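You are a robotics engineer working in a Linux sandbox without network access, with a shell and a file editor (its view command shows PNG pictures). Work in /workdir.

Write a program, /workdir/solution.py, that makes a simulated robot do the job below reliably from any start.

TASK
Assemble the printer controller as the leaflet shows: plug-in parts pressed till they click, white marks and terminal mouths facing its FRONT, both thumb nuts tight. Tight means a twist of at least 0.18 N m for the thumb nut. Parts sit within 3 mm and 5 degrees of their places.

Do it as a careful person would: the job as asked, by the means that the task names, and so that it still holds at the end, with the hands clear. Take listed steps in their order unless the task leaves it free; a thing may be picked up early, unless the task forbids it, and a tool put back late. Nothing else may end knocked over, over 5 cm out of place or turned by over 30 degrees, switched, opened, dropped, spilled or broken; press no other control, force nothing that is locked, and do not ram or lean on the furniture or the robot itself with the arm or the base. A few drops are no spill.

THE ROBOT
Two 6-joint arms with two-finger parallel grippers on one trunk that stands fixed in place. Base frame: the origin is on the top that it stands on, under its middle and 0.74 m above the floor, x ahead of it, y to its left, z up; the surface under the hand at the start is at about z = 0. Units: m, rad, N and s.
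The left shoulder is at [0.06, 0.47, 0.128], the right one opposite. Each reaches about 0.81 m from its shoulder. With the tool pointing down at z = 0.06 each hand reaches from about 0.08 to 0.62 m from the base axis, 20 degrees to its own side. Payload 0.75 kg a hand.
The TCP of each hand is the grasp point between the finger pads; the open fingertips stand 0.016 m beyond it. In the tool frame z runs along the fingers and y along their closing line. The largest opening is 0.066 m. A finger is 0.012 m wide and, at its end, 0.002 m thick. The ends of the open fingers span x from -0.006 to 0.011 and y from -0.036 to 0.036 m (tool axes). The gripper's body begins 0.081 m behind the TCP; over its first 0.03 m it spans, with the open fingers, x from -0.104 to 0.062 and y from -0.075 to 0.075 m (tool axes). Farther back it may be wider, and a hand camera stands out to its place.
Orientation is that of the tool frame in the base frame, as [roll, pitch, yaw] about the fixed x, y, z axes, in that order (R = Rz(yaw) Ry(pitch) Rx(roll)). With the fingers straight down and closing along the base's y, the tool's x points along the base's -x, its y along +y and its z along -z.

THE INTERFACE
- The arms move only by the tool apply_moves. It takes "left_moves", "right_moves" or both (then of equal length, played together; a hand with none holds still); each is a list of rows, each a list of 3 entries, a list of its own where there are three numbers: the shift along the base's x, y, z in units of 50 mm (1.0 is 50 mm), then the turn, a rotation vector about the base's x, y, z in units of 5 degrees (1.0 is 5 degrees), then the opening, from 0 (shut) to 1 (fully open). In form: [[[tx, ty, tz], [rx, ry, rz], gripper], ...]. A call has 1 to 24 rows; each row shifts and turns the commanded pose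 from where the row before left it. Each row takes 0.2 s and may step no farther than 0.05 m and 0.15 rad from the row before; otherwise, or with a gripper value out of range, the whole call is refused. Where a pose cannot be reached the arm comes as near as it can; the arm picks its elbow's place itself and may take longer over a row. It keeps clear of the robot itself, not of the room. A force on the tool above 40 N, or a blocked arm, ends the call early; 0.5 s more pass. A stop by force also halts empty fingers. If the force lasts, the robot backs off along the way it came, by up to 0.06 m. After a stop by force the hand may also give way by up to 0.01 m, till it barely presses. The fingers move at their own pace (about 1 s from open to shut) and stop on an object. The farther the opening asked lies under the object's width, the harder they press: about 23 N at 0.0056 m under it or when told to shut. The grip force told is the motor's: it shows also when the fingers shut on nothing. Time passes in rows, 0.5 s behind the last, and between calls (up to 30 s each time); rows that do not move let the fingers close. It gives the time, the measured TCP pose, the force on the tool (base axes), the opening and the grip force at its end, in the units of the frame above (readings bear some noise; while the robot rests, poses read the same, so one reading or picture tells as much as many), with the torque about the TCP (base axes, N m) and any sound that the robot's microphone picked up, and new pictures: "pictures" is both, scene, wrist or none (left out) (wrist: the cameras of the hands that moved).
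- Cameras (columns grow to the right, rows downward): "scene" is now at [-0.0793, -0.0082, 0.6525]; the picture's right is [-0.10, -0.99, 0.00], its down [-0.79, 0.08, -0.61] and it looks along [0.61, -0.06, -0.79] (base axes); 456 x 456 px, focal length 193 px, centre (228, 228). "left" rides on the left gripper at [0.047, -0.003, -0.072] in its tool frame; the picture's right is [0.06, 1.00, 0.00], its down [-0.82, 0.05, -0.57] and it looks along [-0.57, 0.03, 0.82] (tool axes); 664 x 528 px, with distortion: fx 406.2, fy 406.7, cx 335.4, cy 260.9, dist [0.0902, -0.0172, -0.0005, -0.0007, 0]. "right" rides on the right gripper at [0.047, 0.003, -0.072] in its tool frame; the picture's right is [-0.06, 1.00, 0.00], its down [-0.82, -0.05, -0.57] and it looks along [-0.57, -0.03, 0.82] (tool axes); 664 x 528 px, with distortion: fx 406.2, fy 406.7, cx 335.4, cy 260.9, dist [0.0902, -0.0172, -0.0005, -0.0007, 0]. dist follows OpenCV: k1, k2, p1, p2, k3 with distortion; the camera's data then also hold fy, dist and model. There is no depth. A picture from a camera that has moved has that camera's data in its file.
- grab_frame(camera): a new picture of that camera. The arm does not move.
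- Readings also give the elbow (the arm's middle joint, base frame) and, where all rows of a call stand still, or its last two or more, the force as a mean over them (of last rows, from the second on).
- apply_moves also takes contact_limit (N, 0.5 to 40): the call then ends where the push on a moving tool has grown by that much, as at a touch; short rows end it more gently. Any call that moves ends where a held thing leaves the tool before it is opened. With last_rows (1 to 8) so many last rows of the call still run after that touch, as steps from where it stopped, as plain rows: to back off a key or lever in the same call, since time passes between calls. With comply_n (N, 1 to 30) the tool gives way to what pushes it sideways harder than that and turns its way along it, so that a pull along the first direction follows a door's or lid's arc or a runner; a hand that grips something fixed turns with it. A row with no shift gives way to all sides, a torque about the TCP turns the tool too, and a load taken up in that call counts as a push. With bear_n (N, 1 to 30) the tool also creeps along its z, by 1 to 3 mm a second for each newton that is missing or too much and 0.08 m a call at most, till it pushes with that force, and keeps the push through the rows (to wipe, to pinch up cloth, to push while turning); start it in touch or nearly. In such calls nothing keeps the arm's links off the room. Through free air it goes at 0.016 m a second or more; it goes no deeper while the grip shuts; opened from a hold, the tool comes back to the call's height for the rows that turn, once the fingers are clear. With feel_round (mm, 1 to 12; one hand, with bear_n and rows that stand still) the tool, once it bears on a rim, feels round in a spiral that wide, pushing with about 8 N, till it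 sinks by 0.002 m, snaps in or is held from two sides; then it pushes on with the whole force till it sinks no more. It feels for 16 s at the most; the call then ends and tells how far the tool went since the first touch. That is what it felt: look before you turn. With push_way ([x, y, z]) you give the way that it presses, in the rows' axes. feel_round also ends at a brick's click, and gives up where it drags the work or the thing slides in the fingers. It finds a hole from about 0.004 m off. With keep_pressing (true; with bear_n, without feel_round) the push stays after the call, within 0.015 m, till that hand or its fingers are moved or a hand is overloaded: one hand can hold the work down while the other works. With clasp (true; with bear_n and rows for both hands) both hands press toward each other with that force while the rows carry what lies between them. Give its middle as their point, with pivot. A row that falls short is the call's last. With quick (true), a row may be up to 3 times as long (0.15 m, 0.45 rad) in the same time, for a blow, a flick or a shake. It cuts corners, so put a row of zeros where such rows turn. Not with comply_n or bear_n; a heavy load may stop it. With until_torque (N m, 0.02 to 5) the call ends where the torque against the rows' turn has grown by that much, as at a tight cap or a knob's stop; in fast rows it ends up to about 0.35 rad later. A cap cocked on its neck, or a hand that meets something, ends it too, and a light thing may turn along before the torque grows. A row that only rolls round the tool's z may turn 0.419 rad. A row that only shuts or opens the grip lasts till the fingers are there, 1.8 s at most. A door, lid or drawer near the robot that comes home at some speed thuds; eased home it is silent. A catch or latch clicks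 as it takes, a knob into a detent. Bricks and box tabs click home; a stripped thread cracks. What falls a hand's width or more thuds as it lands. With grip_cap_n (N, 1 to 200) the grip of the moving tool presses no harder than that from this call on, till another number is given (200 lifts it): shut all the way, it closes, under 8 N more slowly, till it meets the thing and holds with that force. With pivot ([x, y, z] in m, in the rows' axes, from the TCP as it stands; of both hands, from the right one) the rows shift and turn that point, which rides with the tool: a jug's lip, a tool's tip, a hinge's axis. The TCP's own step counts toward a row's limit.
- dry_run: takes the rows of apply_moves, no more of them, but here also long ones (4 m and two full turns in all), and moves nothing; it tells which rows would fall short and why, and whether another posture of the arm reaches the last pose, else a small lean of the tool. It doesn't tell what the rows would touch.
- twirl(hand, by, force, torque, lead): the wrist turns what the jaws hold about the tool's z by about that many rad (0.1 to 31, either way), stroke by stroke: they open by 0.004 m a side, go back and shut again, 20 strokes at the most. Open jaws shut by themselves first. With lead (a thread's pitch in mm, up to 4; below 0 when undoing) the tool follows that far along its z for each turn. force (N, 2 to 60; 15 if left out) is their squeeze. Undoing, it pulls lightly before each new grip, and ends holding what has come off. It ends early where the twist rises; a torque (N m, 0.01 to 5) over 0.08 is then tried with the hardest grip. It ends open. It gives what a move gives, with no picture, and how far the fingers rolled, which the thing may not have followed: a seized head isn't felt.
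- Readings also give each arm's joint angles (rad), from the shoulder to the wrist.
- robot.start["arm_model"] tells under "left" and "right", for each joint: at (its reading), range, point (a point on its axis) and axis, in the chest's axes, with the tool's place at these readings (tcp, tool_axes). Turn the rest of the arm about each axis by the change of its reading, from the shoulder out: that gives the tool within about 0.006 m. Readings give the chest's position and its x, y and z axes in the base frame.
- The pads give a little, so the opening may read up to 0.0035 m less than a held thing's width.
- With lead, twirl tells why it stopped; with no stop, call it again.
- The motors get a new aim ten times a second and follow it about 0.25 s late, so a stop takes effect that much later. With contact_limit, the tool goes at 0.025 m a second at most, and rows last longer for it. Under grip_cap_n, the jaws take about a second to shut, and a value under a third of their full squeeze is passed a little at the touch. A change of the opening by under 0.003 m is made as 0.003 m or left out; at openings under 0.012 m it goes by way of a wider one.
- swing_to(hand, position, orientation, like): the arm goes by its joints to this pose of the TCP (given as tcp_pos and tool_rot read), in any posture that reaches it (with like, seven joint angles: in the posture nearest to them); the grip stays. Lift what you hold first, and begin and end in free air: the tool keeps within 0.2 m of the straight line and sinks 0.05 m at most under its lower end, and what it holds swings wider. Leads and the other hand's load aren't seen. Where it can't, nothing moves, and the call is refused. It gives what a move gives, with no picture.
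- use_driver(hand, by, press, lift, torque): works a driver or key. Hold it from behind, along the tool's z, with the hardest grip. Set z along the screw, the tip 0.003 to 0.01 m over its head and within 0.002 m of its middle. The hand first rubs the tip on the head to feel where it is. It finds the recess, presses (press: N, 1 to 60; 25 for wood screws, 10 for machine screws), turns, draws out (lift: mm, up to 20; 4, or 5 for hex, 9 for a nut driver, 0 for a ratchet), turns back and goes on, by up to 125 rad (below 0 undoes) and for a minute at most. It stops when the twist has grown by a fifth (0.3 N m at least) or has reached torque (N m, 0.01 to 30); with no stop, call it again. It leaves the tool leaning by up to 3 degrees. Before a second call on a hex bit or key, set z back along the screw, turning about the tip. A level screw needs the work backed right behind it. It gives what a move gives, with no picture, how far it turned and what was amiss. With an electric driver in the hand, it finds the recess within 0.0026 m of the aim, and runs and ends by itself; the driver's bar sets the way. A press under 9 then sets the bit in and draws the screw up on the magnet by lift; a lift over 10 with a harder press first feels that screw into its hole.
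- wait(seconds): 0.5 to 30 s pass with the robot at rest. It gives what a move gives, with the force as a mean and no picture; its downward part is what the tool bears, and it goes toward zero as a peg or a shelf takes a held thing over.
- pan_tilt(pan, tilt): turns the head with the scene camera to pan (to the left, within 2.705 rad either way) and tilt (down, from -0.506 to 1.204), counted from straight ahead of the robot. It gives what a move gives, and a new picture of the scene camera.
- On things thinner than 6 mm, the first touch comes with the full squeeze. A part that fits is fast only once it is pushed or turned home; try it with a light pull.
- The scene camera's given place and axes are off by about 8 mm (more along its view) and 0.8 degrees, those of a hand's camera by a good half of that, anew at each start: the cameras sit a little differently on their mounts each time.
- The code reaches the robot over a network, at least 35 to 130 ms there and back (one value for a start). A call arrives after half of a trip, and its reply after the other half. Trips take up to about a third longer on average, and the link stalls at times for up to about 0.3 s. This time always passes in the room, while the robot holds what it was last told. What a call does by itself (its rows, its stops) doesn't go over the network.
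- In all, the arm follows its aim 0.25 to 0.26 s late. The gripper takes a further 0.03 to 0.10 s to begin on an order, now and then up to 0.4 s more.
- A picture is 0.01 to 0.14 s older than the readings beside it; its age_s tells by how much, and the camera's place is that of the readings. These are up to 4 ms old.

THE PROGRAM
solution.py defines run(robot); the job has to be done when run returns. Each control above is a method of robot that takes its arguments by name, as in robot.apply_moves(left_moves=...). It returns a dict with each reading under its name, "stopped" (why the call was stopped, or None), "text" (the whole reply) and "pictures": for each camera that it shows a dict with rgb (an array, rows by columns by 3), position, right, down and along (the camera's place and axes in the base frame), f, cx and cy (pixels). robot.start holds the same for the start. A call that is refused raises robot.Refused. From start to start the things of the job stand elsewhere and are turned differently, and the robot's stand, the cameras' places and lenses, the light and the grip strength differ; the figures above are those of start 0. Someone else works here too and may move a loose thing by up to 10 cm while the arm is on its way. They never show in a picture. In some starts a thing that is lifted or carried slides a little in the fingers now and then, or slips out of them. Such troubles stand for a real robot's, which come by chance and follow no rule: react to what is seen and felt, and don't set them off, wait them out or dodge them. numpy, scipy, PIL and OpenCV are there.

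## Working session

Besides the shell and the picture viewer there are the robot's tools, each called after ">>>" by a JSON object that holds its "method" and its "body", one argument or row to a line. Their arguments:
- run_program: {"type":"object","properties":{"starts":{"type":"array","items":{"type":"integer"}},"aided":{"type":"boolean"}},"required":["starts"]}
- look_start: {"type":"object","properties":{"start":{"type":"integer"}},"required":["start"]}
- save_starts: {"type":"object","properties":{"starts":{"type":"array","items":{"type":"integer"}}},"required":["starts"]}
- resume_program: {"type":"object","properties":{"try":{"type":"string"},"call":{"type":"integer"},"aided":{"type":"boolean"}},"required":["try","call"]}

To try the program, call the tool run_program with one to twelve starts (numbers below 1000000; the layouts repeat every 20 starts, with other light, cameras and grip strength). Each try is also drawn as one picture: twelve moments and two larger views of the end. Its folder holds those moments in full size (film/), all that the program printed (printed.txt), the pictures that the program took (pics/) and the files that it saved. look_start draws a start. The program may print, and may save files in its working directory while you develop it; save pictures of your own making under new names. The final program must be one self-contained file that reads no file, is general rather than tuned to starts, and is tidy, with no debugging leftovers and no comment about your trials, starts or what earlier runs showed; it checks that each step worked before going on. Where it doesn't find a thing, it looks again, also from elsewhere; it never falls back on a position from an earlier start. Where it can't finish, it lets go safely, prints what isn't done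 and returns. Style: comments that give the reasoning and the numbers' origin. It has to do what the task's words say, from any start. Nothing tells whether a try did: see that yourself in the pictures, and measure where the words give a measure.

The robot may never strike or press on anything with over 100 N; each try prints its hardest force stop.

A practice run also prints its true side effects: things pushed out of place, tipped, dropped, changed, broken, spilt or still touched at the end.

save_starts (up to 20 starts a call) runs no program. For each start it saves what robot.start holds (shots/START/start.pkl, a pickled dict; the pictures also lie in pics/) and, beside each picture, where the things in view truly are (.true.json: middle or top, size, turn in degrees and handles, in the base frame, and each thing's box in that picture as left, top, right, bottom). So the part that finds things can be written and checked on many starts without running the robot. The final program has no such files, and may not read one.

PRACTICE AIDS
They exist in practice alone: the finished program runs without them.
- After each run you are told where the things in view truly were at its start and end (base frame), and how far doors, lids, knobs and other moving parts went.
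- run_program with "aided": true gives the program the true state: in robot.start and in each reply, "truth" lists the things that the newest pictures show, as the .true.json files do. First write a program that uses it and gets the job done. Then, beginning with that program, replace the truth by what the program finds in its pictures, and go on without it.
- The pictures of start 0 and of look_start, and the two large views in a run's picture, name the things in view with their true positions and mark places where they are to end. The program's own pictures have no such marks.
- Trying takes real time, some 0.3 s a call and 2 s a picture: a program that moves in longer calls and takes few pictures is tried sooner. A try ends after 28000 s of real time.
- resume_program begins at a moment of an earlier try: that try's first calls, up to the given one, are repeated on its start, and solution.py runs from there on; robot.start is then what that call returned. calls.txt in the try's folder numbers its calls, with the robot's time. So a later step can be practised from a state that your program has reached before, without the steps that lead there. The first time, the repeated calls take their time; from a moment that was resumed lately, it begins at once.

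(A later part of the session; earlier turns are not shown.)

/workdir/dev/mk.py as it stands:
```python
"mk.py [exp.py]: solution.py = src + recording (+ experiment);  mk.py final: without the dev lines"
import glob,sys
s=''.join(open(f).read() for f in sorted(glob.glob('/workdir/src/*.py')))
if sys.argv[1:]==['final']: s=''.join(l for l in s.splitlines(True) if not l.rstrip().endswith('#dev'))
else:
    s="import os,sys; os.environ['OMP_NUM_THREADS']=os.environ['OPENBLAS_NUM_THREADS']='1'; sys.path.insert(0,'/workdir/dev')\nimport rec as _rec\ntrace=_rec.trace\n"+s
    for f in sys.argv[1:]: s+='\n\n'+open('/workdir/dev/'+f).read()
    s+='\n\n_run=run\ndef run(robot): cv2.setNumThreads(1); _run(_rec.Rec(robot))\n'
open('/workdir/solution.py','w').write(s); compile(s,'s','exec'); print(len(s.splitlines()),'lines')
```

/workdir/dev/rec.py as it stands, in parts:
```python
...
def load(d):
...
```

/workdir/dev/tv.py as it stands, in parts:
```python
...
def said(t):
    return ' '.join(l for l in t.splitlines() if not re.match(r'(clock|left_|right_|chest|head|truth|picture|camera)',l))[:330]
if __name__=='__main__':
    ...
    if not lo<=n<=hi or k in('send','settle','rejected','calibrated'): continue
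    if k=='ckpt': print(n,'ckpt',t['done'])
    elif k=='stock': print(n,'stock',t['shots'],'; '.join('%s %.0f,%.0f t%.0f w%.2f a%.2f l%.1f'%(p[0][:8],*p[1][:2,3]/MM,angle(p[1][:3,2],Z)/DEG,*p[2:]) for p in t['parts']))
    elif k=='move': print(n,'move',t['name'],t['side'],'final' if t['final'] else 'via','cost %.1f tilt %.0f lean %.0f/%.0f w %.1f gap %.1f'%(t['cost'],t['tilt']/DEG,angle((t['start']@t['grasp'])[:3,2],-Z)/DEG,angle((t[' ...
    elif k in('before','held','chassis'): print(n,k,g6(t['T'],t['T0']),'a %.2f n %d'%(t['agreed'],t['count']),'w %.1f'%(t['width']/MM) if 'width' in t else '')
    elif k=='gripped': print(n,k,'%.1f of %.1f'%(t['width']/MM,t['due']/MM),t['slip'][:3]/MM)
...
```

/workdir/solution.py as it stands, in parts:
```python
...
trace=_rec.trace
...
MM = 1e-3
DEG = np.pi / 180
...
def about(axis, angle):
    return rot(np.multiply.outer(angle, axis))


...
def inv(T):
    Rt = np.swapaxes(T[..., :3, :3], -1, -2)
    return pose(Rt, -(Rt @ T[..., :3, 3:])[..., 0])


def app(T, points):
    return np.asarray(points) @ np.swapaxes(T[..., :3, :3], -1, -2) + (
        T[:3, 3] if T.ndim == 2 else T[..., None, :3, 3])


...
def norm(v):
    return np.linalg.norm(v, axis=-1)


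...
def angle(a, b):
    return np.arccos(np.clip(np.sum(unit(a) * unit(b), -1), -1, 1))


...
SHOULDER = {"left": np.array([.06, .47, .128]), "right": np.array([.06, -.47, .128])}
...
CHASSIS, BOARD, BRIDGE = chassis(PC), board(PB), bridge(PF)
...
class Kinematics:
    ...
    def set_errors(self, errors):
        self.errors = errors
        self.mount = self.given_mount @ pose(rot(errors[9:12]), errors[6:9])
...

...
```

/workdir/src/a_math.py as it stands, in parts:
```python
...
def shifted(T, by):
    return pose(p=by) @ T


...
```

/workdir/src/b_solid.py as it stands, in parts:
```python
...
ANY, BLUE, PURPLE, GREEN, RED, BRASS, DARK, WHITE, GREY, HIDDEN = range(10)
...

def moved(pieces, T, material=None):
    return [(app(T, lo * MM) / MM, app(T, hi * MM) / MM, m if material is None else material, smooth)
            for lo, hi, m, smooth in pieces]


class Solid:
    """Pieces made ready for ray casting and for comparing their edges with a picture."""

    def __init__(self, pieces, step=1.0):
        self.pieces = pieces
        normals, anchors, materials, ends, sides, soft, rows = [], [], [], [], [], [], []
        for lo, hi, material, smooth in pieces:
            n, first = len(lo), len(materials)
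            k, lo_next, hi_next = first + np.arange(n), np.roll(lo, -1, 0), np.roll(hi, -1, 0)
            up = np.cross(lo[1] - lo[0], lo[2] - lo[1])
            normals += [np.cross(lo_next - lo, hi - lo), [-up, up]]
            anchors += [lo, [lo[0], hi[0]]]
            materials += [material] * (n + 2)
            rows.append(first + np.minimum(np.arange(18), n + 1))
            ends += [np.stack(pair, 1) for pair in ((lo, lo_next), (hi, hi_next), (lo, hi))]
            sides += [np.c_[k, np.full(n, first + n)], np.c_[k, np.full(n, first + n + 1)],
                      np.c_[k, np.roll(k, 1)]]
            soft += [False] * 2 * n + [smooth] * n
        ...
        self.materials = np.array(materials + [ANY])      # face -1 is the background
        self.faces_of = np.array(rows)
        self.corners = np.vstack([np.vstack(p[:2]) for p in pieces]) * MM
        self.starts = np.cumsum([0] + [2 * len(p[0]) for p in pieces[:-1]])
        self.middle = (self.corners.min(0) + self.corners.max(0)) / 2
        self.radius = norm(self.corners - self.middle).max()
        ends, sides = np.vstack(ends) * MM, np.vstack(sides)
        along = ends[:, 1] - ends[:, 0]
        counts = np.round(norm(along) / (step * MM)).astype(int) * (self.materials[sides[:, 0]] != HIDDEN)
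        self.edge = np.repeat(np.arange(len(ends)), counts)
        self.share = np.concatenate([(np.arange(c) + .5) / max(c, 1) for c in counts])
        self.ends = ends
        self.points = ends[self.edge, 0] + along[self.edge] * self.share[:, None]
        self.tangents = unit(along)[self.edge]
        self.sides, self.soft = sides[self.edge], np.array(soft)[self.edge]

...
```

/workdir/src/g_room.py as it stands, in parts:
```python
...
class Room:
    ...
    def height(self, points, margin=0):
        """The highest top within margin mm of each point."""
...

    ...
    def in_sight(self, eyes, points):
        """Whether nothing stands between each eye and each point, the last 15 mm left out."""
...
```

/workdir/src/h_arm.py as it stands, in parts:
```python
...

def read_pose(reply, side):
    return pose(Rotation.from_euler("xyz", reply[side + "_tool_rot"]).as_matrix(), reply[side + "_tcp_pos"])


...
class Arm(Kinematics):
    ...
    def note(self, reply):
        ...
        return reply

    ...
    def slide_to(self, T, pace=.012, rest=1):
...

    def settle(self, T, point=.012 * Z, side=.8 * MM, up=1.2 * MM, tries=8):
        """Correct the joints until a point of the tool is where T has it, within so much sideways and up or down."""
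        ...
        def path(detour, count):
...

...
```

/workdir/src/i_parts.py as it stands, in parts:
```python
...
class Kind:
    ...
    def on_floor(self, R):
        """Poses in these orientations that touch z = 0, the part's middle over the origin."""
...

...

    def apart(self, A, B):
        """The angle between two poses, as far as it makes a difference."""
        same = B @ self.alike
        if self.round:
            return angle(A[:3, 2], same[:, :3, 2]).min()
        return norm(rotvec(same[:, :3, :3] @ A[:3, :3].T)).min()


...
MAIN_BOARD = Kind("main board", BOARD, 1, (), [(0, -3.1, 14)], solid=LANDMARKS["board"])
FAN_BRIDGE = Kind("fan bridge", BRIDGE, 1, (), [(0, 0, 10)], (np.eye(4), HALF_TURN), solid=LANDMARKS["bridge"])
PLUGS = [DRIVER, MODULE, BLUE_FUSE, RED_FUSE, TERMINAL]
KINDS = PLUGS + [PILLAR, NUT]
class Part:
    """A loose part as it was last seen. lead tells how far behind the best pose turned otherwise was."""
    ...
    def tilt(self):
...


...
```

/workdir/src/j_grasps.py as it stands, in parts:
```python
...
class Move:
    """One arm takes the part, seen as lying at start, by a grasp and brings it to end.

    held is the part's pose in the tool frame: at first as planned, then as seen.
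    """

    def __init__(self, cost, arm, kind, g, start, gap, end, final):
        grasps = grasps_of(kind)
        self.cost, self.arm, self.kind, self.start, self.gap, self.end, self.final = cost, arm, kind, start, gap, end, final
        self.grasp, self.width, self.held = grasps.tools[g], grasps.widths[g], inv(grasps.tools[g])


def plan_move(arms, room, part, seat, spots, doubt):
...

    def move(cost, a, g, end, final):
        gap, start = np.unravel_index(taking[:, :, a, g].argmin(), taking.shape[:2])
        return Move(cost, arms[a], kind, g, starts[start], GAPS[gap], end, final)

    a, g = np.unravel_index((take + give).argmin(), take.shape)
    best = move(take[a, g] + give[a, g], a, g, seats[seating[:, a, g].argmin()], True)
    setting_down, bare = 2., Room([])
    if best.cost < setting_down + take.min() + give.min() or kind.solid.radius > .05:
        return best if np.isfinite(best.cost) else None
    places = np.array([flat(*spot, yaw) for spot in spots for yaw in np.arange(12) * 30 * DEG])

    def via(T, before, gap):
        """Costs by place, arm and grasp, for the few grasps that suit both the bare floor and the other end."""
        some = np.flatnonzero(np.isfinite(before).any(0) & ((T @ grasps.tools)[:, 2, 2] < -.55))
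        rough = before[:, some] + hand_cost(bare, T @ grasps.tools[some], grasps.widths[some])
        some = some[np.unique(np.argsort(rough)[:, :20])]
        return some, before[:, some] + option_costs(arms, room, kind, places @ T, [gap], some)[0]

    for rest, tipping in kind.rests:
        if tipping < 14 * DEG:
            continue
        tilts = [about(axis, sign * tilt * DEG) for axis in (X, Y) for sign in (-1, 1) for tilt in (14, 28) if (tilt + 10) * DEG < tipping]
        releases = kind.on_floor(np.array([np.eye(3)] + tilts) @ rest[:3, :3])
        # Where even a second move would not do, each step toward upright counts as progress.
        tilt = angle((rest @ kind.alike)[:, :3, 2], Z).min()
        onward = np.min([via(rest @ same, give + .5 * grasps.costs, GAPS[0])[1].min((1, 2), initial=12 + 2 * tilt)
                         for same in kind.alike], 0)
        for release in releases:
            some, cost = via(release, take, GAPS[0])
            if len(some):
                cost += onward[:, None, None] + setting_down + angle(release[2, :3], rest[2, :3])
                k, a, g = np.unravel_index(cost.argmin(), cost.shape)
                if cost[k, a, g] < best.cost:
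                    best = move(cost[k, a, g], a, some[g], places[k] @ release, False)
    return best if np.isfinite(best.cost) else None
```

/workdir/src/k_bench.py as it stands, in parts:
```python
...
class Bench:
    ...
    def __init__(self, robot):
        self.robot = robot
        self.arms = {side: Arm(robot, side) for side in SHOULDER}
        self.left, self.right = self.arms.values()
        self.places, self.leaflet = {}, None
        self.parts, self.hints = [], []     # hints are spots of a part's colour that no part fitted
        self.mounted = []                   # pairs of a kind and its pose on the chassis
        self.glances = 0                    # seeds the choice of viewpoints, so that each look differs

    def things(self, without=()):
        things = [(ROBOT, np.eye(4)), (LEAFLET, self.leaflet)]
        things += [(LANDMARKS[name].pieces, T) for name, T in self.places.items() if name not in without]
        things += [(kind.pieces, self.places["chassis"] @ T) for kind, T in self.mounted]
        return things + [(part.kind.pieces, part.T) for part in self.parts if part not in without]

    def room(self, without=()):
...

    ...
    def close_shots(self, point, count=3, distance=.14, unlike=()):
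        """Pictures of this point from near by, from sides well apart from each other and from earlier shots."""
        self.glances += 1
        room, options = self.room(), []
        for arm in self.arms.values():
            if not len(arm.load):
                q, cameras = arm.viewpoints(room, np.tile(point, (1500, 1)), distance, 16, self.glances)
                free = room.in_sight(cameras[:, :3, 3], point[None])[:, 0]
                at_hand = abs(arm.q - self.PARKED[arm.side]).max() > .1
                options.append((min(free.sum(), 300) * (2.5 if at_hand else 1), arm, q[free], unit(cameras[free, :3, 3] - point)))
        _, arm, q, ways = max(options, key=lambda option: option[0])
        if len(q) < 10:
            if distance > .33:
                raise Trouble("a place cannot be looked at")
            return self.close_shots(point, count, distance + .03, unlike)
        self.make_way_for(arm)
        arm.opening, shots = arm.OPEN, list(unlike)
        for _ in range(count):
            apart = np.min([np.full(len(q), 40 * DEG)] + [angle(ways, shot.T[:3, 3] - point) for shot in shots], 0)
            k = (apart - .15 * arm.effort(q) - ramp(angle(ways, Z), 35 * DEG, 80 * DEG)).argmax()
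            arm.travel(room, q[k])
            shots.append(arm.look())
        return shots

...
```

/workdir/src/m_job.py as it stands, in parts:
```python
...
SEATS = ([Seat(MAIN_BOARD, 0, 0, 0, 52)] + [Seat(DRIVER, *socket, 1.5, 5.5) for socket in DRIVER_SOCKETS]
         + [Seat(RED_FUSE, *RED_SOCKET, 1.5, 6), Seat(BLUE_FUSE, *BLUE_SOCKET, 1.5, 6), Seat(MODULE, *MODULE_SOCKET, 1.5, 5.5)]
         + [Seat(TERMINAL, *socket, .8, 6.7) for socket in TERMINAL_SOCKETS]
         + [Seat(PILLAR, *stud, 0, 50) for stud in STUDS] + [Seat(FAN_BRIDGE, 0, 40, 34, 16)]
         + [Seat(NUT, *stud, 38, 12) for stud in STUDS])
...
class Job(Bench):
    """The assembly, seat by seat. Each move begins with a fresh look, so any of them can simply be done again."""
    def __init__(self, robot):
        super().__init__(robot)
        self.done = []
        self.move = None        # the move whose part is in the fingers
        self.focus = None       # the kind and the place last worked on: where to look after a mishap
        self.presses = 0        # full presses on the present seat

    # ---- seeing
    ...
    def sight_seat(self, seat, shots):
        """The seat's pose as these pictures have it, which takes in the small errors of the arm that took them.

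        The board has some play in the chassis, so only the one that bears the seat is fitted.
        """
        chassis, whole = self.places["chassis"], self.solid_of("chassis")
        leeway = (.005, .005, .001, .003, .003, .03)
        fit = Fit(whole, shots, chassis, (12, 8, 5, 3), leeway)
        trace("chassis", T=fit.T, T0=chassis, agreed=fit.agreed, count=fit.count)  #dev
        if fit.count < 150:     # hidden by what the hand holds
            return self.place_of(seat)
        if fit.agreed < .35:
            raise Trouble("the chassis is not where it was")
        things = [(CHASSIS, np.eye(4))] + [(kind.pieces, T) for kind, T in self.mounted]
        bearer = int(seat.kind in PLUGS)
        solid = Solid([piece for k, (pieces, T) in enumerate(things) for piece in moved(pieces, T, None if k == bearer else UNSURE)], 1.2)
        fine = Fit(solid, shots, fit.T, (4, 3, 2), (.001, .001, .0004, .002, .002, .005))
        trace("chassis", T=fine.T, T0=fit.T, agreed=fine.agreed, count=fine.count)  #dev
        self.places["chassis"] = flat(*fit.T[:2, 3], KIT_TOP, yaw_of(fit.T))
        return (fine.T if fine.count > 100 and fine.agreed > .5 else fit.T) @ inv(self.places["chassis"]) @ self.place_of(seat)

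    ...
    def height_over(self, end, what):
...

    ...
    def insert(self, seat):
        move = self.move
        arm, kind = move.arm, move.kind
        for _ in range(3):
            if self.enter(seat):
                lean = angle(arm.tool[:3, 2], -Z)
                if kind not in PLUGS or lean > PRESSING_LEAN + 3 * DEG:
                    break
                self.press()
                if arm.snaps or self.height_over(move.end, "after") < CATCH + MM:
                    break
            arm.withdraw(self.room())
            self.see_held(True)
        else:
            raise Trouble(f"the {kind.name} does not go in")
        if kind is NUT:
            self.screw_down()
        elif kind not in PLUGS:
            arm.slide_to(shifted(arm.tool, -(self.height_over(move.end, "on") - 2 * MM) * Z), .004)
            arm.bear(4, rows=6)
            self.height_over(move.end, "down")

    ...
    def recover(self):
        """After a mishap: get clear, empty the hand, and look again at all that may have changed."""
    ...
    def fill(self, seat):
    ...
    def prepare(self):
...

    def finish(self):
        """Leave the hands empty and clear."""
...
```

```bash
cd /workdir && python - <<'E'
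import re
def sub(f,a,b,c=1):
    s=open(f).read(); assert s.count(a)>=1,(f,a); open(f,'w').write(s.replace(a,b) if c==0 else s.replace(a,b,c))
f='src/b_solid.py'
sub(f,'''def moved(pieces, T, material=None):
    return [(app(T, lo * MM) / MM, app(T, hi * MM) / MM, m if material is None else material, smooth)
            for lo, hi, m, smooth in pieces]''','''def moved(pieces, T):
    return [(app(T, lo * MM) / MM, app(T, hi * MM) / MM, material, smooth) for lo, hi, material, smooth in pieces]''')
sub(f,'''    """Pieces made ready for ray casting and for comparing their edges with a picture."""

    def __init__(self, pieces, step=1.0):
        self.pieces = pieces
''','''    """Pieces made ready for ray casting and for comparing their edges with a picture.

    The scenery hides them and lies behind them, but its own edges are not looked for.
    """

    def __init__(self, pieces, step=1.0, scenery=()):
        self.pieces, own_faces = pieces, sum(len(piece[0]) + 2 for piece in pieces)
        pieces = [*pieces, *scenery]
''')
sub(f,'''        counts = np.round(norm(along) / (step * MM)).astype(int) * (self.materials[sides[:, 0]] != HIDDEN)
''','''        sought = (sides[:, 0] < own_faces) & (self.materials[sides[:, 0]] != HIDDEN)
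        counts = np.round(norm(along) / (step * MM)).astype(int) * sought
''')
f='src/m_job.py'
sub(f,'''        things = [(CHASSIS, np.eye(4))] + [(kind.pieces, T) for kind, T in self.mounted]
        bearer = int(seat.kind in PLUGS)
        solid = Solid([piece for k, (pieces, T) in enumerate(things) for piece in moved(pieces, T, None if k == bearer else UNSURE)], 1.2)
''','''        things = [CHASSIS] + [moved(kind.pieces, T) for kind, T in self.mounted]
        solid = Solid(things.pop(int(seat.kind in PLUGS)), 1.2, sum(things, []))
''')
sub(f,'''        self.presses = 0        # full presses on the present seat
''','''        # Of the seat now being filled:
        self.presses = 0        # full presses on its plug
        self.tight = False      # whether its nut has borne the full twist
        self.handled = []       # places where its parts were put down or gave trouble, and what that counts
        self.standing = None    # a part just seen standing in it
''')
sub('src/h_arm.py','''def read_pose(''','''class Hopeless(Exception):
    """A step did not work in any of the ways tried."""


def read_pose(''')
sub('src/i_parts.py','''    def apart(self, A, B):''','''    def releases(self, rest, tipping):
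        """Poses to let the part go in so that it comes to this rest, each with its tilt."""
        tilts = [(axis, sign * tilt * DEG) for axis in (X, Y) for sign in (-1, 1) for tilt in (14, 28) if (tilt + 10) * DEG < tipping]
        return [(self.on_floor(about(axis, tilt) @ rest[:3, :3]), abs(tilt)) for axis, tilt in [(X, 0)] + tilts]

    def apart(self, A, B):''')
f='src/j_grasps.py'
sub(f,'''        tilts = [about(axis, sign * tilt * DEG) for axis in (X, Y) for sign in (-1, 1) for tilt in (14, 28) if (tilt + 10) * DEG < tipping]
        releases = kind.on_floor(np.array([np.eye(3)] + tilts) @ rest[:3, :3])
''','')
sub(f,'''        for release in releases:
''','''        for release, awry in kind.releases(rest, tipping):
''')
sub(f,"setting_down + angle(release[2, :3], rest[2, :3])","setting_down + awry")
sub(f,"or kind.solid.radius > .05:","or kind.solid.radius > .05 or not len(spots):")
sub(f,'''    held is the part's pose in the tool frame: at first as planned, then as seen.
''','''    held is the part's pose in the tool frame: at first as planned, then as seen;
    agreed tells how well that fitted the picture.
''')
sub(f,'''grasps.widths[g], inv(grasps.tools[g])
''','''grasps.widths[g], inv(grasps.tools[g])
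        self.agreed = 0.
''')
f='src/k_bench.py'
sub(f,'''        self.glances = 0    ''','''        self.absent = None                  # the large thing that is in a hand
        self.glances = 0    ''')
sub(f,"if name not in without]","if name not in (*without, self.absent)]")
E
cat > dev/ck.py <<'E'
import pickle,glob,traceback
ALL=KINDS+[MAIN_BOARD,FAN_BRIDGE]
def checkpoint(b):
    r=b.robot.wait(seconds=.5)
    for a in b.arms.values(): a.note(r)
    d=dict(arms={h:(a.given_mount,a.errors,a.white,a.slack,a.opening) for h,a in b.arms.items()},places=b.places,leaflet=b.leaflet,glances=b.glances,hints=b.hints,
      parts=[(ALL.index(p.kind),p.T,p.merit,p.agreed,p.lead) for p in b.parts],mounted=[(ALL.index(k),T) for k,T in b.mounted],done=[SEATS.index(s) for s in b.done],key=np.r_[r['left_tcp_pos'],r['right_tcp_pos'],r['clock']*1e-4])
    os.makedirs('/workdir/dev/ckpt',exist_ok=True); pickle.dump(d,open('/workdir/dev/ckpt/%d_%d.pkl'%(os.getpid(),r['clock']*10),'wb')); trace('ckpt',done=len(b.done),clock=r['clock'],**{k:d[k] for k in('arms','places','leaflet','parts','mounted')})
def restore(robot):
    r=robot.start
    if r['clock']<1: return None
    key=np.r_[r['left_tcp_pos'],r['right_tcp_pos'],r['clock']*1e-4]; d=min((pickle.load(open(f,'rb')) for f in glob.glob('/workdir/dev/ckpt/*.pkl')),key=lambda d:norm(d['key']-key)); print('restored',norm(d['key']-key))
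    r['pictures']={h:dict(right=X,down=Y,along=Z,position=0*X) for h in SHOULDER}; b=Job(robot)
    for h,(m,e,w,s,o) in d['arms'].items(): a=b.arms[h]; a.given_mount,a.white,a.slack,a.opening=m,w,s,o; a.set_errors(e)
    b.places,b.leaflet,b.glances,b.hints=d['places'],d['leaflet'],d['glances'],d.get('hints',[]); b.parts=[Part(ALL[p[0]],*p[1:4]) for p in d['parts']]; b.mounted=[(ALL[k],T) for k,T in d['mounted']]; b.done=[SEATS[k] for k in d['done']]
    trace('ckpt',done=len(b.done),clock=r['clock'],**{k:d[k] for k in('arms','places','leaflet','parts','mounted')}); return b
def practise(robot,which,stop=True):
    b=restore(robot)
    try:
        if b is None: b=Job(robot); b.prepare(); checkpoint(b)
        for k in which:
            seat=SEATS[k]
            if seat in b.done: continue
            trace('seat',k=k,name=seat.kind.name)
            try: b.fill(seat)
            except Hopeless as e:
                print(k,e); trace('trouble',text='HOPELESS %s'%e)
                if stop or k==0: return
                b.recover()
            checkpoint(b)
        b.finish()
    except Exception as e:
        print(traceback.format_exc()[-900:]); trace('trouble',text=traceback.format_exc()[-900:])
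E
cat > dev/x4.py <<'E'
def run(robot): practise(robot,(0,13,14,15,16,17),False)
E
python - <<'E'
import sys; sys.path.insert(0,'/workdir/dev')
from lib import *
print(len(SEATS),[ (k,s.kind.name) for k,s in enumerate(SEATS)])
E
python dev/mk.py ck.py x4.py; python -m pyflakes solution.py 2>/dev/null | head
```

```text
18 [(0, 'main board'), (1, 'motor driver'), (2, 'motor driver'), (3, 'motor driver'), (4, 'motor driver'), (5, 'motor driver'), (6, 'red fuse'), (7, 'blue fuse'), (8, 'network module'), (9, 'terminal block'), (10, 'terminal block'), (11, 'terminal block'), (12, 'terminal block'), (13, 'pillar'), (14, 'pillar'), (15, 'fan bridge'), (16, 'thumb nut'), (17, 'thumb nut')]
2197 lines
```

```bash
cd /workdir && cat > dev/lint.py <<'E'
"undefined globals and unused top-level names / methods in solution.py"
import ast,builtins,symtable,re
s=open('/workdir/solution.py').read(); top=symtable.symtable(s,'s','exec'); defined={x.get_name() for x in top.get_symbols() if x.is_assigned() or x.is_imported() or x.is_namespace()}|set(dir(builtins))
def walk(t):
    for x in t.get_symbols():
        if x.is_referenced() and x.is_global() and x.get_name() not in defined: print('undefined',x.get_name(),'in',t.get_name())
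        if t.get_type()=='function' and x.is_local() and not x.is_referenced() and not x.is_parameter() and x.get_name()!='_' and not any(x.get_name() in [y.get_name() for y in c.get_symbols()] for c in t.get_children()): print('unused local',x.get_name(),'in',t.get_name())
    for c in t.get_children(): walk(c)
walk(top)
T=ast.parse(s); names=[n.name for n in ast.walk(T) if isinstance(n,(ast.FunctionDef,ast.ClassDef))]+[x.get_name() for x in top.get_symbols() if x.is_assigned()]
for n in set(names):
    if len(re.findall(r'\b%s\b'%n,s))<2 and not n.startswith('__'): print('unused',n)
stored={n.attr for n in ast.walk(T) if isinstance(n,ast.Attribute) and isinstance(n.ctx,ast.Store)}|set(names)|{t.id for n in ast.walk(T) if isinstance(n,ast.Name) and isinstance(n.ctx,ast.Store) for t in [n]}
for n in ast.walk(T):
    if isinstance(n,ast.Attribute) and isinstance(n.value,ast.Name) and n.value.id in('self','arm','move','kind','part','seat','fit','room','shot') and n.attr not in stored: print('attr?',n.value.id,n.attr,n.lineno)
E
python dev/lint.py
```

```text
unused local a in rod
unused local solid in find_leaflet
unused local group in adjust
unused local key in adjust
unused local change in sight_landmarks
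unused local middle in skin
unused local rng in route
unused local arch in route
unused local colours in explain
unused local ground in find_parts
unused local chosen in find_parts
unused local half in hand_cost
unused local tilt in plan_move
unused local bare in calibrate
unused local side in calibrate
unused local tree in take_stock
unused local things in take_stock
unused local colour in searches
unused local crowded in spots
unused on_level
```

```bash
cd /workdir && cat > dev/x4.py <<'E'
def run(robot): practise(robot,(0,13,14,15,16,17) if abs(robot.start['clock']-237.6)<1 else range(18),False)
E
python dev/mk.py ck.py x4.py; for s in 2 4 6; do tail -1 runs/019_start$s/calls.txt | cut -c1-100; done; grep -n "^ *95\|^ *94\|^ *98" runs/019_start[246]/calls.txt | cut -c1-120
```

```text
2197 lines
108 280.6 s apply_moves
106 271.0 s apply_moves
112 267.8 s apply_moves
runs/019_start2/calls.txt:94:94 241.2 s apply_moves
runs/019_start2/calls.txt:95:95 250.6 s wait
runs/019_start2/calls.txt:98:98 263.0 s apply_moves
runs/019_start4/calls.txt:94:94 246.7 s wait
runs/019_start4/calls.txt:95:95 252.7 s apply_moves
runs/019_start4/calls.txt:98:98 258.5 s apply_moves
runs/019_start6/calls.txt:94:94 218.4 s apply_moves
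runs/019_start6/calls.txt:95:95 222.8 s apply_moves
runs/019_start6/calls.txt:98:98 237.6 s wait
```

>>> {"method": "resume_program", "body": {
  "try": "019_start6",
  "call": 98,
  "aided": true
}}

```text
start 6: the program ran to its end; ended at 515 s after 143 calls; force stops 0; side effects: none; picture: runs/021_start6/film.png
truly, at the start (base frame, m): controller chassis middle [0.345, 0.0, 0.042], turned -90.0 degrees; main board middle [0.278, 0.25, 0.031], turned -90.0 degrees; bridge pillar middle [0.479, 0.113, 0.026], turned -99.0 degrees; bridge pillar middle [0.342, -0.13, 0.026], turned 153.0 degrees; fan bridge middle [0.425, 0.25, 0.027], turned -90.0 degrees; motor driver middle [0.478, -0.189, 0.02], turned -155.0 degrees; motor driver middle [0.458, -0.012, 0.02], turned -126.0 degrees; motor driver middle [0.521, -0.27, 0.01], turned 156.0 degrees; motor driver middle [0.394, -0.319, 0.02], turned -118.0 degrees; motor driver middle [0.374, -0.367, 0.02], turned 56.0 degrees; network module middle [0.482, -0.101, 0.018], turned 165.0 degrees; flat fuse middle [0.292, -0.382, 0.006], turned -108.0 degrees; flat fuse middle [0.332, -0.224, 0.012], turned -36.0 degrees; terminal block middle [0.108, -0.118, 0.007], turned 92.0 degrees; terminal block middle [0.066, -0.272, 0.007], turned 0.0 degrees; terminal block middle [0.203, -0.385, 0.007], turned -58.0 degrees
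truly, at the end (base frame, m): controller chassis middle [0.345, 0.0, 0.042], turned -90.0 degrees; main board middle [0.345, 0.001, 0.035], turned -90.0 degrees; bridge pillar middle [0.384, 0.084, 0.042], turned 108.0 degrees; bridge pillar middle [0.384, -0.084, 0.042], turned 15.0 degrees; fan bridge middle [0.425, 0.25, 0.027], turned -90.0 degrees; motor driver middle [0.478, -0.189, 0.02], turned -155.0 degrees; motor driver middle [0.458, -0.012, 0.02], turned -126.0 degrees; motor driver middle [0.521, -0.27, 0.01], turned 156.0 degrees; motor driver middle [0.394, -0.319, 0.02], turned -118.0 degrees; motor driver middle [0.374, -0.366, 0.02], turned 56.0 degrees; network module middle [0.482, -0.101, 0.018], turned 165.0 degrees; terminal block middle [0.108, -0.118, 0.007], turned 92.0 degrees; terminal block middle [0.066, -0.272, 0.007], turned 0.0 degrees; terminal block middle [0.203, -0.385, 0.007], turned -58.0 degrees; thumb nut middle [0.454, -0.248, 0.017], turned -120.0 degrees; thumb nut middle [0.44, -0.325, 0.017], turned -90.0 degrees
restored 0.0004690415759823416
fan bridge: a place cannot be looked at
fan bridge: a place cannot be looked at
fan bridge: a place cannot be looked at
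fan bridge: a place cannot be looked at
fan bridge: a place cannot be looked at
fan bridge: a place cannot be looked at
fan bridge: a place cannot be looked at
fan bridge: a place cannot be looked at
fan bridge: a place cannot be looked at
fan bridge: a place cannot be looked at
fan bridge: a place cannot be looked at
fan bridge: a place cannot be looked at
fan bridge: a place cannot be looked at
fan bridge: a place cannot be looked at
15 the fan bridge could not be seated
elf.find_again("chassis", self.places["chassis"][:3, 3])
    ~~~~~~~~~~~~~~~^^^^^^^^^^^^^^^^^^^^^^^^^^^^^^^^^^^^^^^^^^
  File "solution.py", line 1720, in find_again
    shots = self.close_shots(point, 2, distance)
  File "solution.py", line 1676, in close_shots
    return self.close_shots(point, count, distance + .03, unlike)
           ~~~~~~~~~~~~~~~~^^^^^^^^^^^^^^^^^^^^^^^^^^^^^^^^^^^^^^
  File "solution.py", line 1676, in close_shots
    return self.close_shots(point, count, distance + .03, unlike)
           ~~~~~~~~~~~~~~~~^^^^^^^^^^^^^^^^^^^^^^^^^^^^^^^^^^^^^^
  File "solution.py", line 1676, in close_shots
    return self.close_shots(point, count, distance + .03, unlike)
           ~~~~~~~~~~~~~~~~^^^^^^^^^^^^^^^^^^^^^^^^^^^^^^^^^^^^^^
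  File "solution.py", line 1675, in close_shots
    raise Trouble("a place cannot be looked at")
<run_path>.Trouble: a place cannot be looked at
```

```bash
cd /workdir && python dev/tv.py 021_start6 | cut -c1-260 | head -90
```

```text
0 ckpt 0
0 seat 0 main board
7 found board ('T', array([[ 0.01,  1.  ,  0.  ,  0.27],
       [-1.  ,  0.01, -0.  ,  0.26],
       [-0.  , -0.  ,  1.  ,  0.02],
       [ 0.  ,  0.  ,  0.  ,  1.  ]])) ('T0', array([[ 0.01,  1.  ,  0.  ,  0.27],
       [-1.  ,  0.01,  0.  ,  0.26],
       [ 0.  ,  0.  ,  1.  ,  0.02],
       [ 0.  ,  0.  ,  0.  ,  1.  ]])) ('agreed', np.float64(0.7757)) 5368
7 move main board left final cost 0.0 tilt 0 lean 0/0 w 36.2 gap 3.5 tip [ 0.  -0.6 10. ] y [-1.  0.  0.]
10 before [  0.7  -0.3   0.3 |  -0.1   0.1   0.1] a 0.74 n 1569 
17 gripped 35.2 of 36.2 [ 0.1  -0.29 -0.71]
20 held [  0.1   0.1   0.1 |   0.0  -0.1   0.1] a 0.70 n 1096 w 35.2
22 held [ -0.0   0.0  -0.0 |   0.0  -0.2   0.0] a 0.68 n 1069 w 35.2
22 chassis [  0.0   0.0   0.0 |   0.0   0.0   0.0] a 0.00 n 0 
27 held [ -0.1   0.0  -0.0 |   0.0  -0.2   0.0] a 0.67 n 1072 w 35.2
27 chassis [  0.0   0.0   0.0 |   0.0   0.0   0.0] a 0.00 n 0 
28 hover [  0.1   0.1  55.0 |  -0.1  -0.1   0.1]  left joints allow a turn about the tool's z of: [4.014, -1.92]
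29 lowered [ -0.7  -0.2  48.1 |  -0.2   0.1   0.1]  left joints allow a turn about the tool's z of: [4.014, -1.92]
29 at [ -0.7  -0.2  48.1 |  -0.2   0.1   0.1]  left joints allow a turn about the tool's z of: [4.014, -1.92]
30 borne [ -1.3  -0.9  29.3 |  -0.2   0.1  -0.3]  left joints allow a turn about the tool's z of: [4.014, -1.92]
30 on [ -1.3  -0.9  29.3 |  -0.2   0.1  -0.3]  left joints allow a turn about the tool's z of: [4.014, -1.92]
32 down [ -1.2  -0.5   3.5 |   0.3  -0.3  -0.3]  left joints allow a turn about the tool's z of: [4.014, -1.92]
39 chassis [ -0.5   0.4   0.2 |   0.0   0.1  -0.1] a 0.77 n 704 
39 chassis [  0.0   0.0  -0.1 |   0.0   0.0   0.0] a 0.76 n 1122 
39 result [ -0.6   0.0  -0.1 |   0.3  -0.2  -0.2] a 0.77
40 ckpt 1
40 seat 13 pillar
46 stock 3 pillar 478,120 t0 w0.76 a0.50 l1.0
53 stock 6 pillar 476,120 t0 w0.69 a0.59 l1.0
53 move pillar left final cost 0.0 tilt 0 lean 0/0 w 14.1 gap 3.5 tip [-2.5  0.  25. ] y [0. 1. 0.]
55 before [  0.1   0.2   0.1 |   0.0  -0.0  -0.0] a 0.76 n 221 
66 gripped 12.6 of 14.1 [ 0.45 -0.46  0.11]
69 held [  0.1   0.2   0.0 |   0.1  -0.8   0.0] a 0.73 n 88 w 12.6
72 held [  0.1   0.1  -0.0 |   0.2  -0.3   0.0] a 0.68 n 85 w 12.6
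72 chassis [ -0.1  -0.3   0.2 |  -0.0   0.0   0.1] a 0.73 n 793 
72 chassis [  0.1  -0.2   0.2 |   0.1   0.0  -0.0] a 0.82 n 615 
78 held [  0.1   0.1  -0.0 |   0.1  -0.2   0.0] a 0.66 n 86 w 12.6
78 chassis [  0.3  -0.0   0.3 |  -0.0  -0.1   0.0] a 0.73 n 747 
78 chassis [  0.0  -0.2   0.1 |   0.0   0.0  -0.0] a 0.82 n 483 
88 hover [ -0.5  -0.2  52.0 |  -0.1   0.1  -0.1]  left joints allow a turn about the tool's z of: [5.411, -0.524]
89 lowered [  0.2   0.4  49.6 |   0.1  -0.1   0.2]  left joints allow a turn about the tool's z of: [5.411, -0.524]
89 at [  0.2   0.4  49.6 |   0.1  -0.1   0.2]  left joints allow a turn about the tool's z of: [5.411, -0.524]
90 borne [ -0.4   0.1  32.1 |   0.2  -0.2   0.0]  left joints allow a turn about the tool's z of: [5.411, -0.524]
90 on [ -0.4   0.1  32.1 |   0.2  -0.2   0.0]  left joints allow a turn about the tool's z of: [5.411, -0.524]
92 down [ -0.3  -0.4  -0.6 |  -0.0  -0.1  -0.1]  left joints allow a turn about the tool's z of: [5.411, -0.524]
99 chassis [ -0.3   0.1   0.3 |  -0.2  -0.1  -0.0] a 0.66 n 1609 
99 chassis [ -0.1  -0.3   0.4 |   0.1   0.0  -0.0] a 0.76 n 774 
99 result [ -0.3  -0.0  -0.5 |   0.6   0.4   0.6] a 0.80
100 ckpt 2
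100 seat 14 pillar
107 stock 3 pillar 341,-125 t180 w0.82 a0.76 l1.0
107 move pillar right final cost 0.0 tilt 0 lean 0/0 w 14.1 gap 3.5 tip [-2.5  0.  25. ] y [0. 1. 0.]
112 before [ -0.1  -0.2  -0.1 |   0.4   0.4  -0.1] a 0.80 n 207 
116 gripped 12.6 of 14.1 [ 1.14 -0.29 -0.98]
119 held [ -0.2   0.3  -0.1 |   0.1  -0.1   0.0] a 0.57 n 84 w 12.6
122 held [ -0.1  -0.0  -0.2 |   0.1   0.3  -0.0] a 0.81 n 89 w 12.6
122 chassis [  0.3  -0.5  -0.5 |   0.2  -0.1   0.1] a 0.63 n 1767 
122 chassis [  0.3   0.1  -0.9 |   0.0  -0.0  -0.0] a 0.67 n 1239 
128 held [ -0.1  -0.1  -0.2 |   0.1   0.4  -0.0] a 0.81 n 89 w 12.6
128 chassis [ -0.2   0.1  -0.4 |   0.1  -0.1   0.0] a 0.64 n 1682 
128 chassis [  0.0   0.1  -0.1 |   0.0   0.0  -0.0] a 0.52 n 1157 
131 hover [  0.2  -0.1  52.0 |  -0.0   0.0  -0.1]  right joints allow a turn about the tool's z of: [3.665, -2.269]
132 lowered [  0.2  -0.3  47.5 |   0.1   0.2  -0.1]  right joints allow a turn about the tool's z of: [3.665, -2.269]
132 at [  0.2  -0.3  47.5 |   0.1   0.2  -0.1]  right joints allow a turn about the tool's z of: [3.665, -2.269]
133 borne [ -0.2  -0.0  34.6 |   0.5   0.6  -0.1]  right joints allow a turn about the tool's z of: [3.665, -2.269]
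133 on [ -0.2  -0.0  34.6 |   0.5   0.6  -0.1]  right joints allow a turn about the tool's z of: [3.665, -2.269]
135 down [  0.2  -0.5  -0.5 |   0.0  -0.1  -0.0]  right joints allow a turn about the tool's z of: [3.665, -2.269]
142 chassis [  0.2   0.2  -0.2 |   0.2  -0.1   0.0] a 0.66 n 3370 
142 chassis [  0.1   0.0  -0.2 |   0.0   0.0  -0.0] a 0.64 n 1542 
142 result [ -0.0  -0.6   0.3 |   0.1  -0.3   1.2] a 0.81
143 ckpt 3
143 seat 15 fan bridge
143 trouble a place cannot be looked at
143 trouble a place cannot be looked at
143 trouble a place cannot be looked at
143 trouble a place cannot be looked at
143 trouble a place cannot be looked at
143 trouble a place cannot be looked at
143 trouble a place cannot be looked at
143 trouble a place cannot be looked at
143 trouble a place cannot be looked at
143 trouble a place cannot be looked at
143 trouble a place cannot be looked at
143 trouble a place cannot be looked at
143 trouble a place cannot be looked at
143 trouble a place cannot be looked at
143 trouble HOPELESS the fan bridge could not be seated
143 trouble elf.find_again("chassis", self.places["chassis"][:3, 3])
    ~~~~~~~~~~~~~~~^^^^^^^^^^^^^^^^^^^^^^^^^^^^^^^^^^^^^^^^^^
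```

```bash
cd /workdir && head -3 runs/021_start6/calls.txt; tail -2 runs/021_start6/calls.txt; python - <<'E'
def sub(f,a,b,c=1):
    s=open(f).read(); assert s.count(a)>=1,(f,a); open(f,'w').write(s.replace(a,b) if c==0 else s.replace(a,b,c))
f='src/k_bench.py'
sub(f,'''        room, options = self.room(), []
''','''        room, options = self.room(), []
        top = np.append(point[:2], max(point[2], room.height(point)))
''')
sub(f,"room.in_sight(cameras[:, :3, 3], point[None])","room.in_sight(cameras[:, :3, 3], top[None])")
f='src/m_job.py'
sub(f,'''            arm.slide_to(shifted(arm.tool, -(self.height_over(move.end, "on") - 2 * MM) * Z), .004)
''','''            # The board has still to pass the chassis's rim, 2.5 mm above its seat.
            over = shifted(move.end, 4.5 * MM * Z) @ inv(move.held)
            arm.slide_to(over, .004)
            arm.settle(over, move.held[:3, 3], side=.5 * MM, tries=4)
            self.height_over(move.end, "over")  #dev
''')
f='dev/tv.py'
sub(f,"|truth|picture|camera)","|truth|picture|camera|(left|right) joint)")
sub(f,"in('before','held','chassis')","in('before','held','chassis','found')")
sub(f,"print(n,'ckpt',t['done'])","print(n,'ckpt',t['done'],t.get('clock'))")
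E
cat > dev/sub.py <<'E'
def sub(f,a,b,c=1):
    f=f if '/' in f else '/workdir/src/'+[x for x in sorted(__import__('os').listdir('/workdir/src')) if x.startswith(f)][0]
    s=open(f).read(); assert s.count(a)>=1,(f,a); open(f,'w').write(s.replace(a,b) if c==0 else s.replace(a,b,c))
E
echo "def run(robot): practise(robot,(0,13,14,15,16,17),False)" > dev/x4.py; python dev/mk.py ck.py x4.py
```

```text
1 4.8 s apply_moves
2 7.2 s apply_moves
3 8.3 s pan_tilt
240 514.0 s apply_moves
241 515.4 s wait
2202 lines
```

>>> {"method": "resume_program", "body": {
  "try": "021_start6",
  "call": 241,
  "aided": true
}}

```text
start 6: the program ran to its end; ended at 1696 s after 271 calls; force stops 0; side effects: none; picture: runs/022_start6/film.png
truly, at the start (base frame, m): controller chassis middle [0.345, 0.0, 0.042], turned -90.0 degrees; main board middle [0.278, 0.25, 0.031], turned -90.0 degrees; bridge pillar middle [0.479, 0.113, 0.026], turned -99.0 degrees; bridge pillar middle [0.342, -0.13, 0.026], turned 153.0 degrees; fan bridge middle [0.425, 0.25, 0.027], turned -90.0 degrees; motor driver middle [0.478, -0.189, 0.02], turned -155.0 degrees; motor driver middle [0.458, -0.012, 0.02], turned -126.0 degrees; motor driver middle [0.521, -0.27, 0.01], turned 156.0 degrees; motor driver middle [0.394, -0.319, 0.02], turned -118.0 degrees; motor driver middle [0.374, -0.367, 0.02], turned 56.0 degrees; network module middle [0.482, -0.101, 0.018], turned 165.0 degrees; flat fuse middle [0.292, -0.382, 0.006], turned -108.0 degrees; flat fuse middle [0.332, -0.224, 0.012], turned -36.0 degrees; terminal block middle [0.108, -0.118, 0.007], turned 92.0 degrees; terminal block middle [0.066, -0.272, 0.007], turned 0.0 degrees; terminal block middle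 [0.203, -0.385, 0.007], turned -58.0 degrees
truly, at the end (base frame, m): controller chassis middle [0.344, 0.001, 0.042], turned -90.0 degrees; main board middle [0.344, 0.001, 0.035], turned -90.0 degrees; bridge pillar middle [0.383, 0.085, 0.042], turned 109.0 degrees; fan bridge middle [0.385, 0.002, 0.067], turned -90.0 degrees; motor driver middle [0.478, -0.189, 0.02], turned -155.0 degrees; motor driver middle [0.458, -0.012, 0.02], turned -126.0 degrees; motor driver middle [0.394, -0.319, 0.02], turned -118.0 degrees; motor driver middle [0.374, -0.366, 0.02], turned 57.0 degrees; network module middle [0.482, -0.101, 0.018], turned 165.0 degrees; flat fuse middle [0.293, -0.384, 0.003], turned -135.0 degrees; flat fuse middle [0.332, -0.224, 0.012], turned -36.0 degrees; terminal block middle [0.108, -0.118, 0.007], turned 92.0 degrees; terminal block middle [0.066, -0.272, 0.007], turned 0.0 degrees; terminal block middle [0.168, -0.273, 0.011], turned -59.0 degrees; terminal block middle [0.203, -0.385, 0.007], turned -58.0 degrees; thumb nut middle [0.385, -0.083, 0.072], turned -21.0 degrees
restored 0.00038729833462075277
thumb nut: the thumb nut is not where it was
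```

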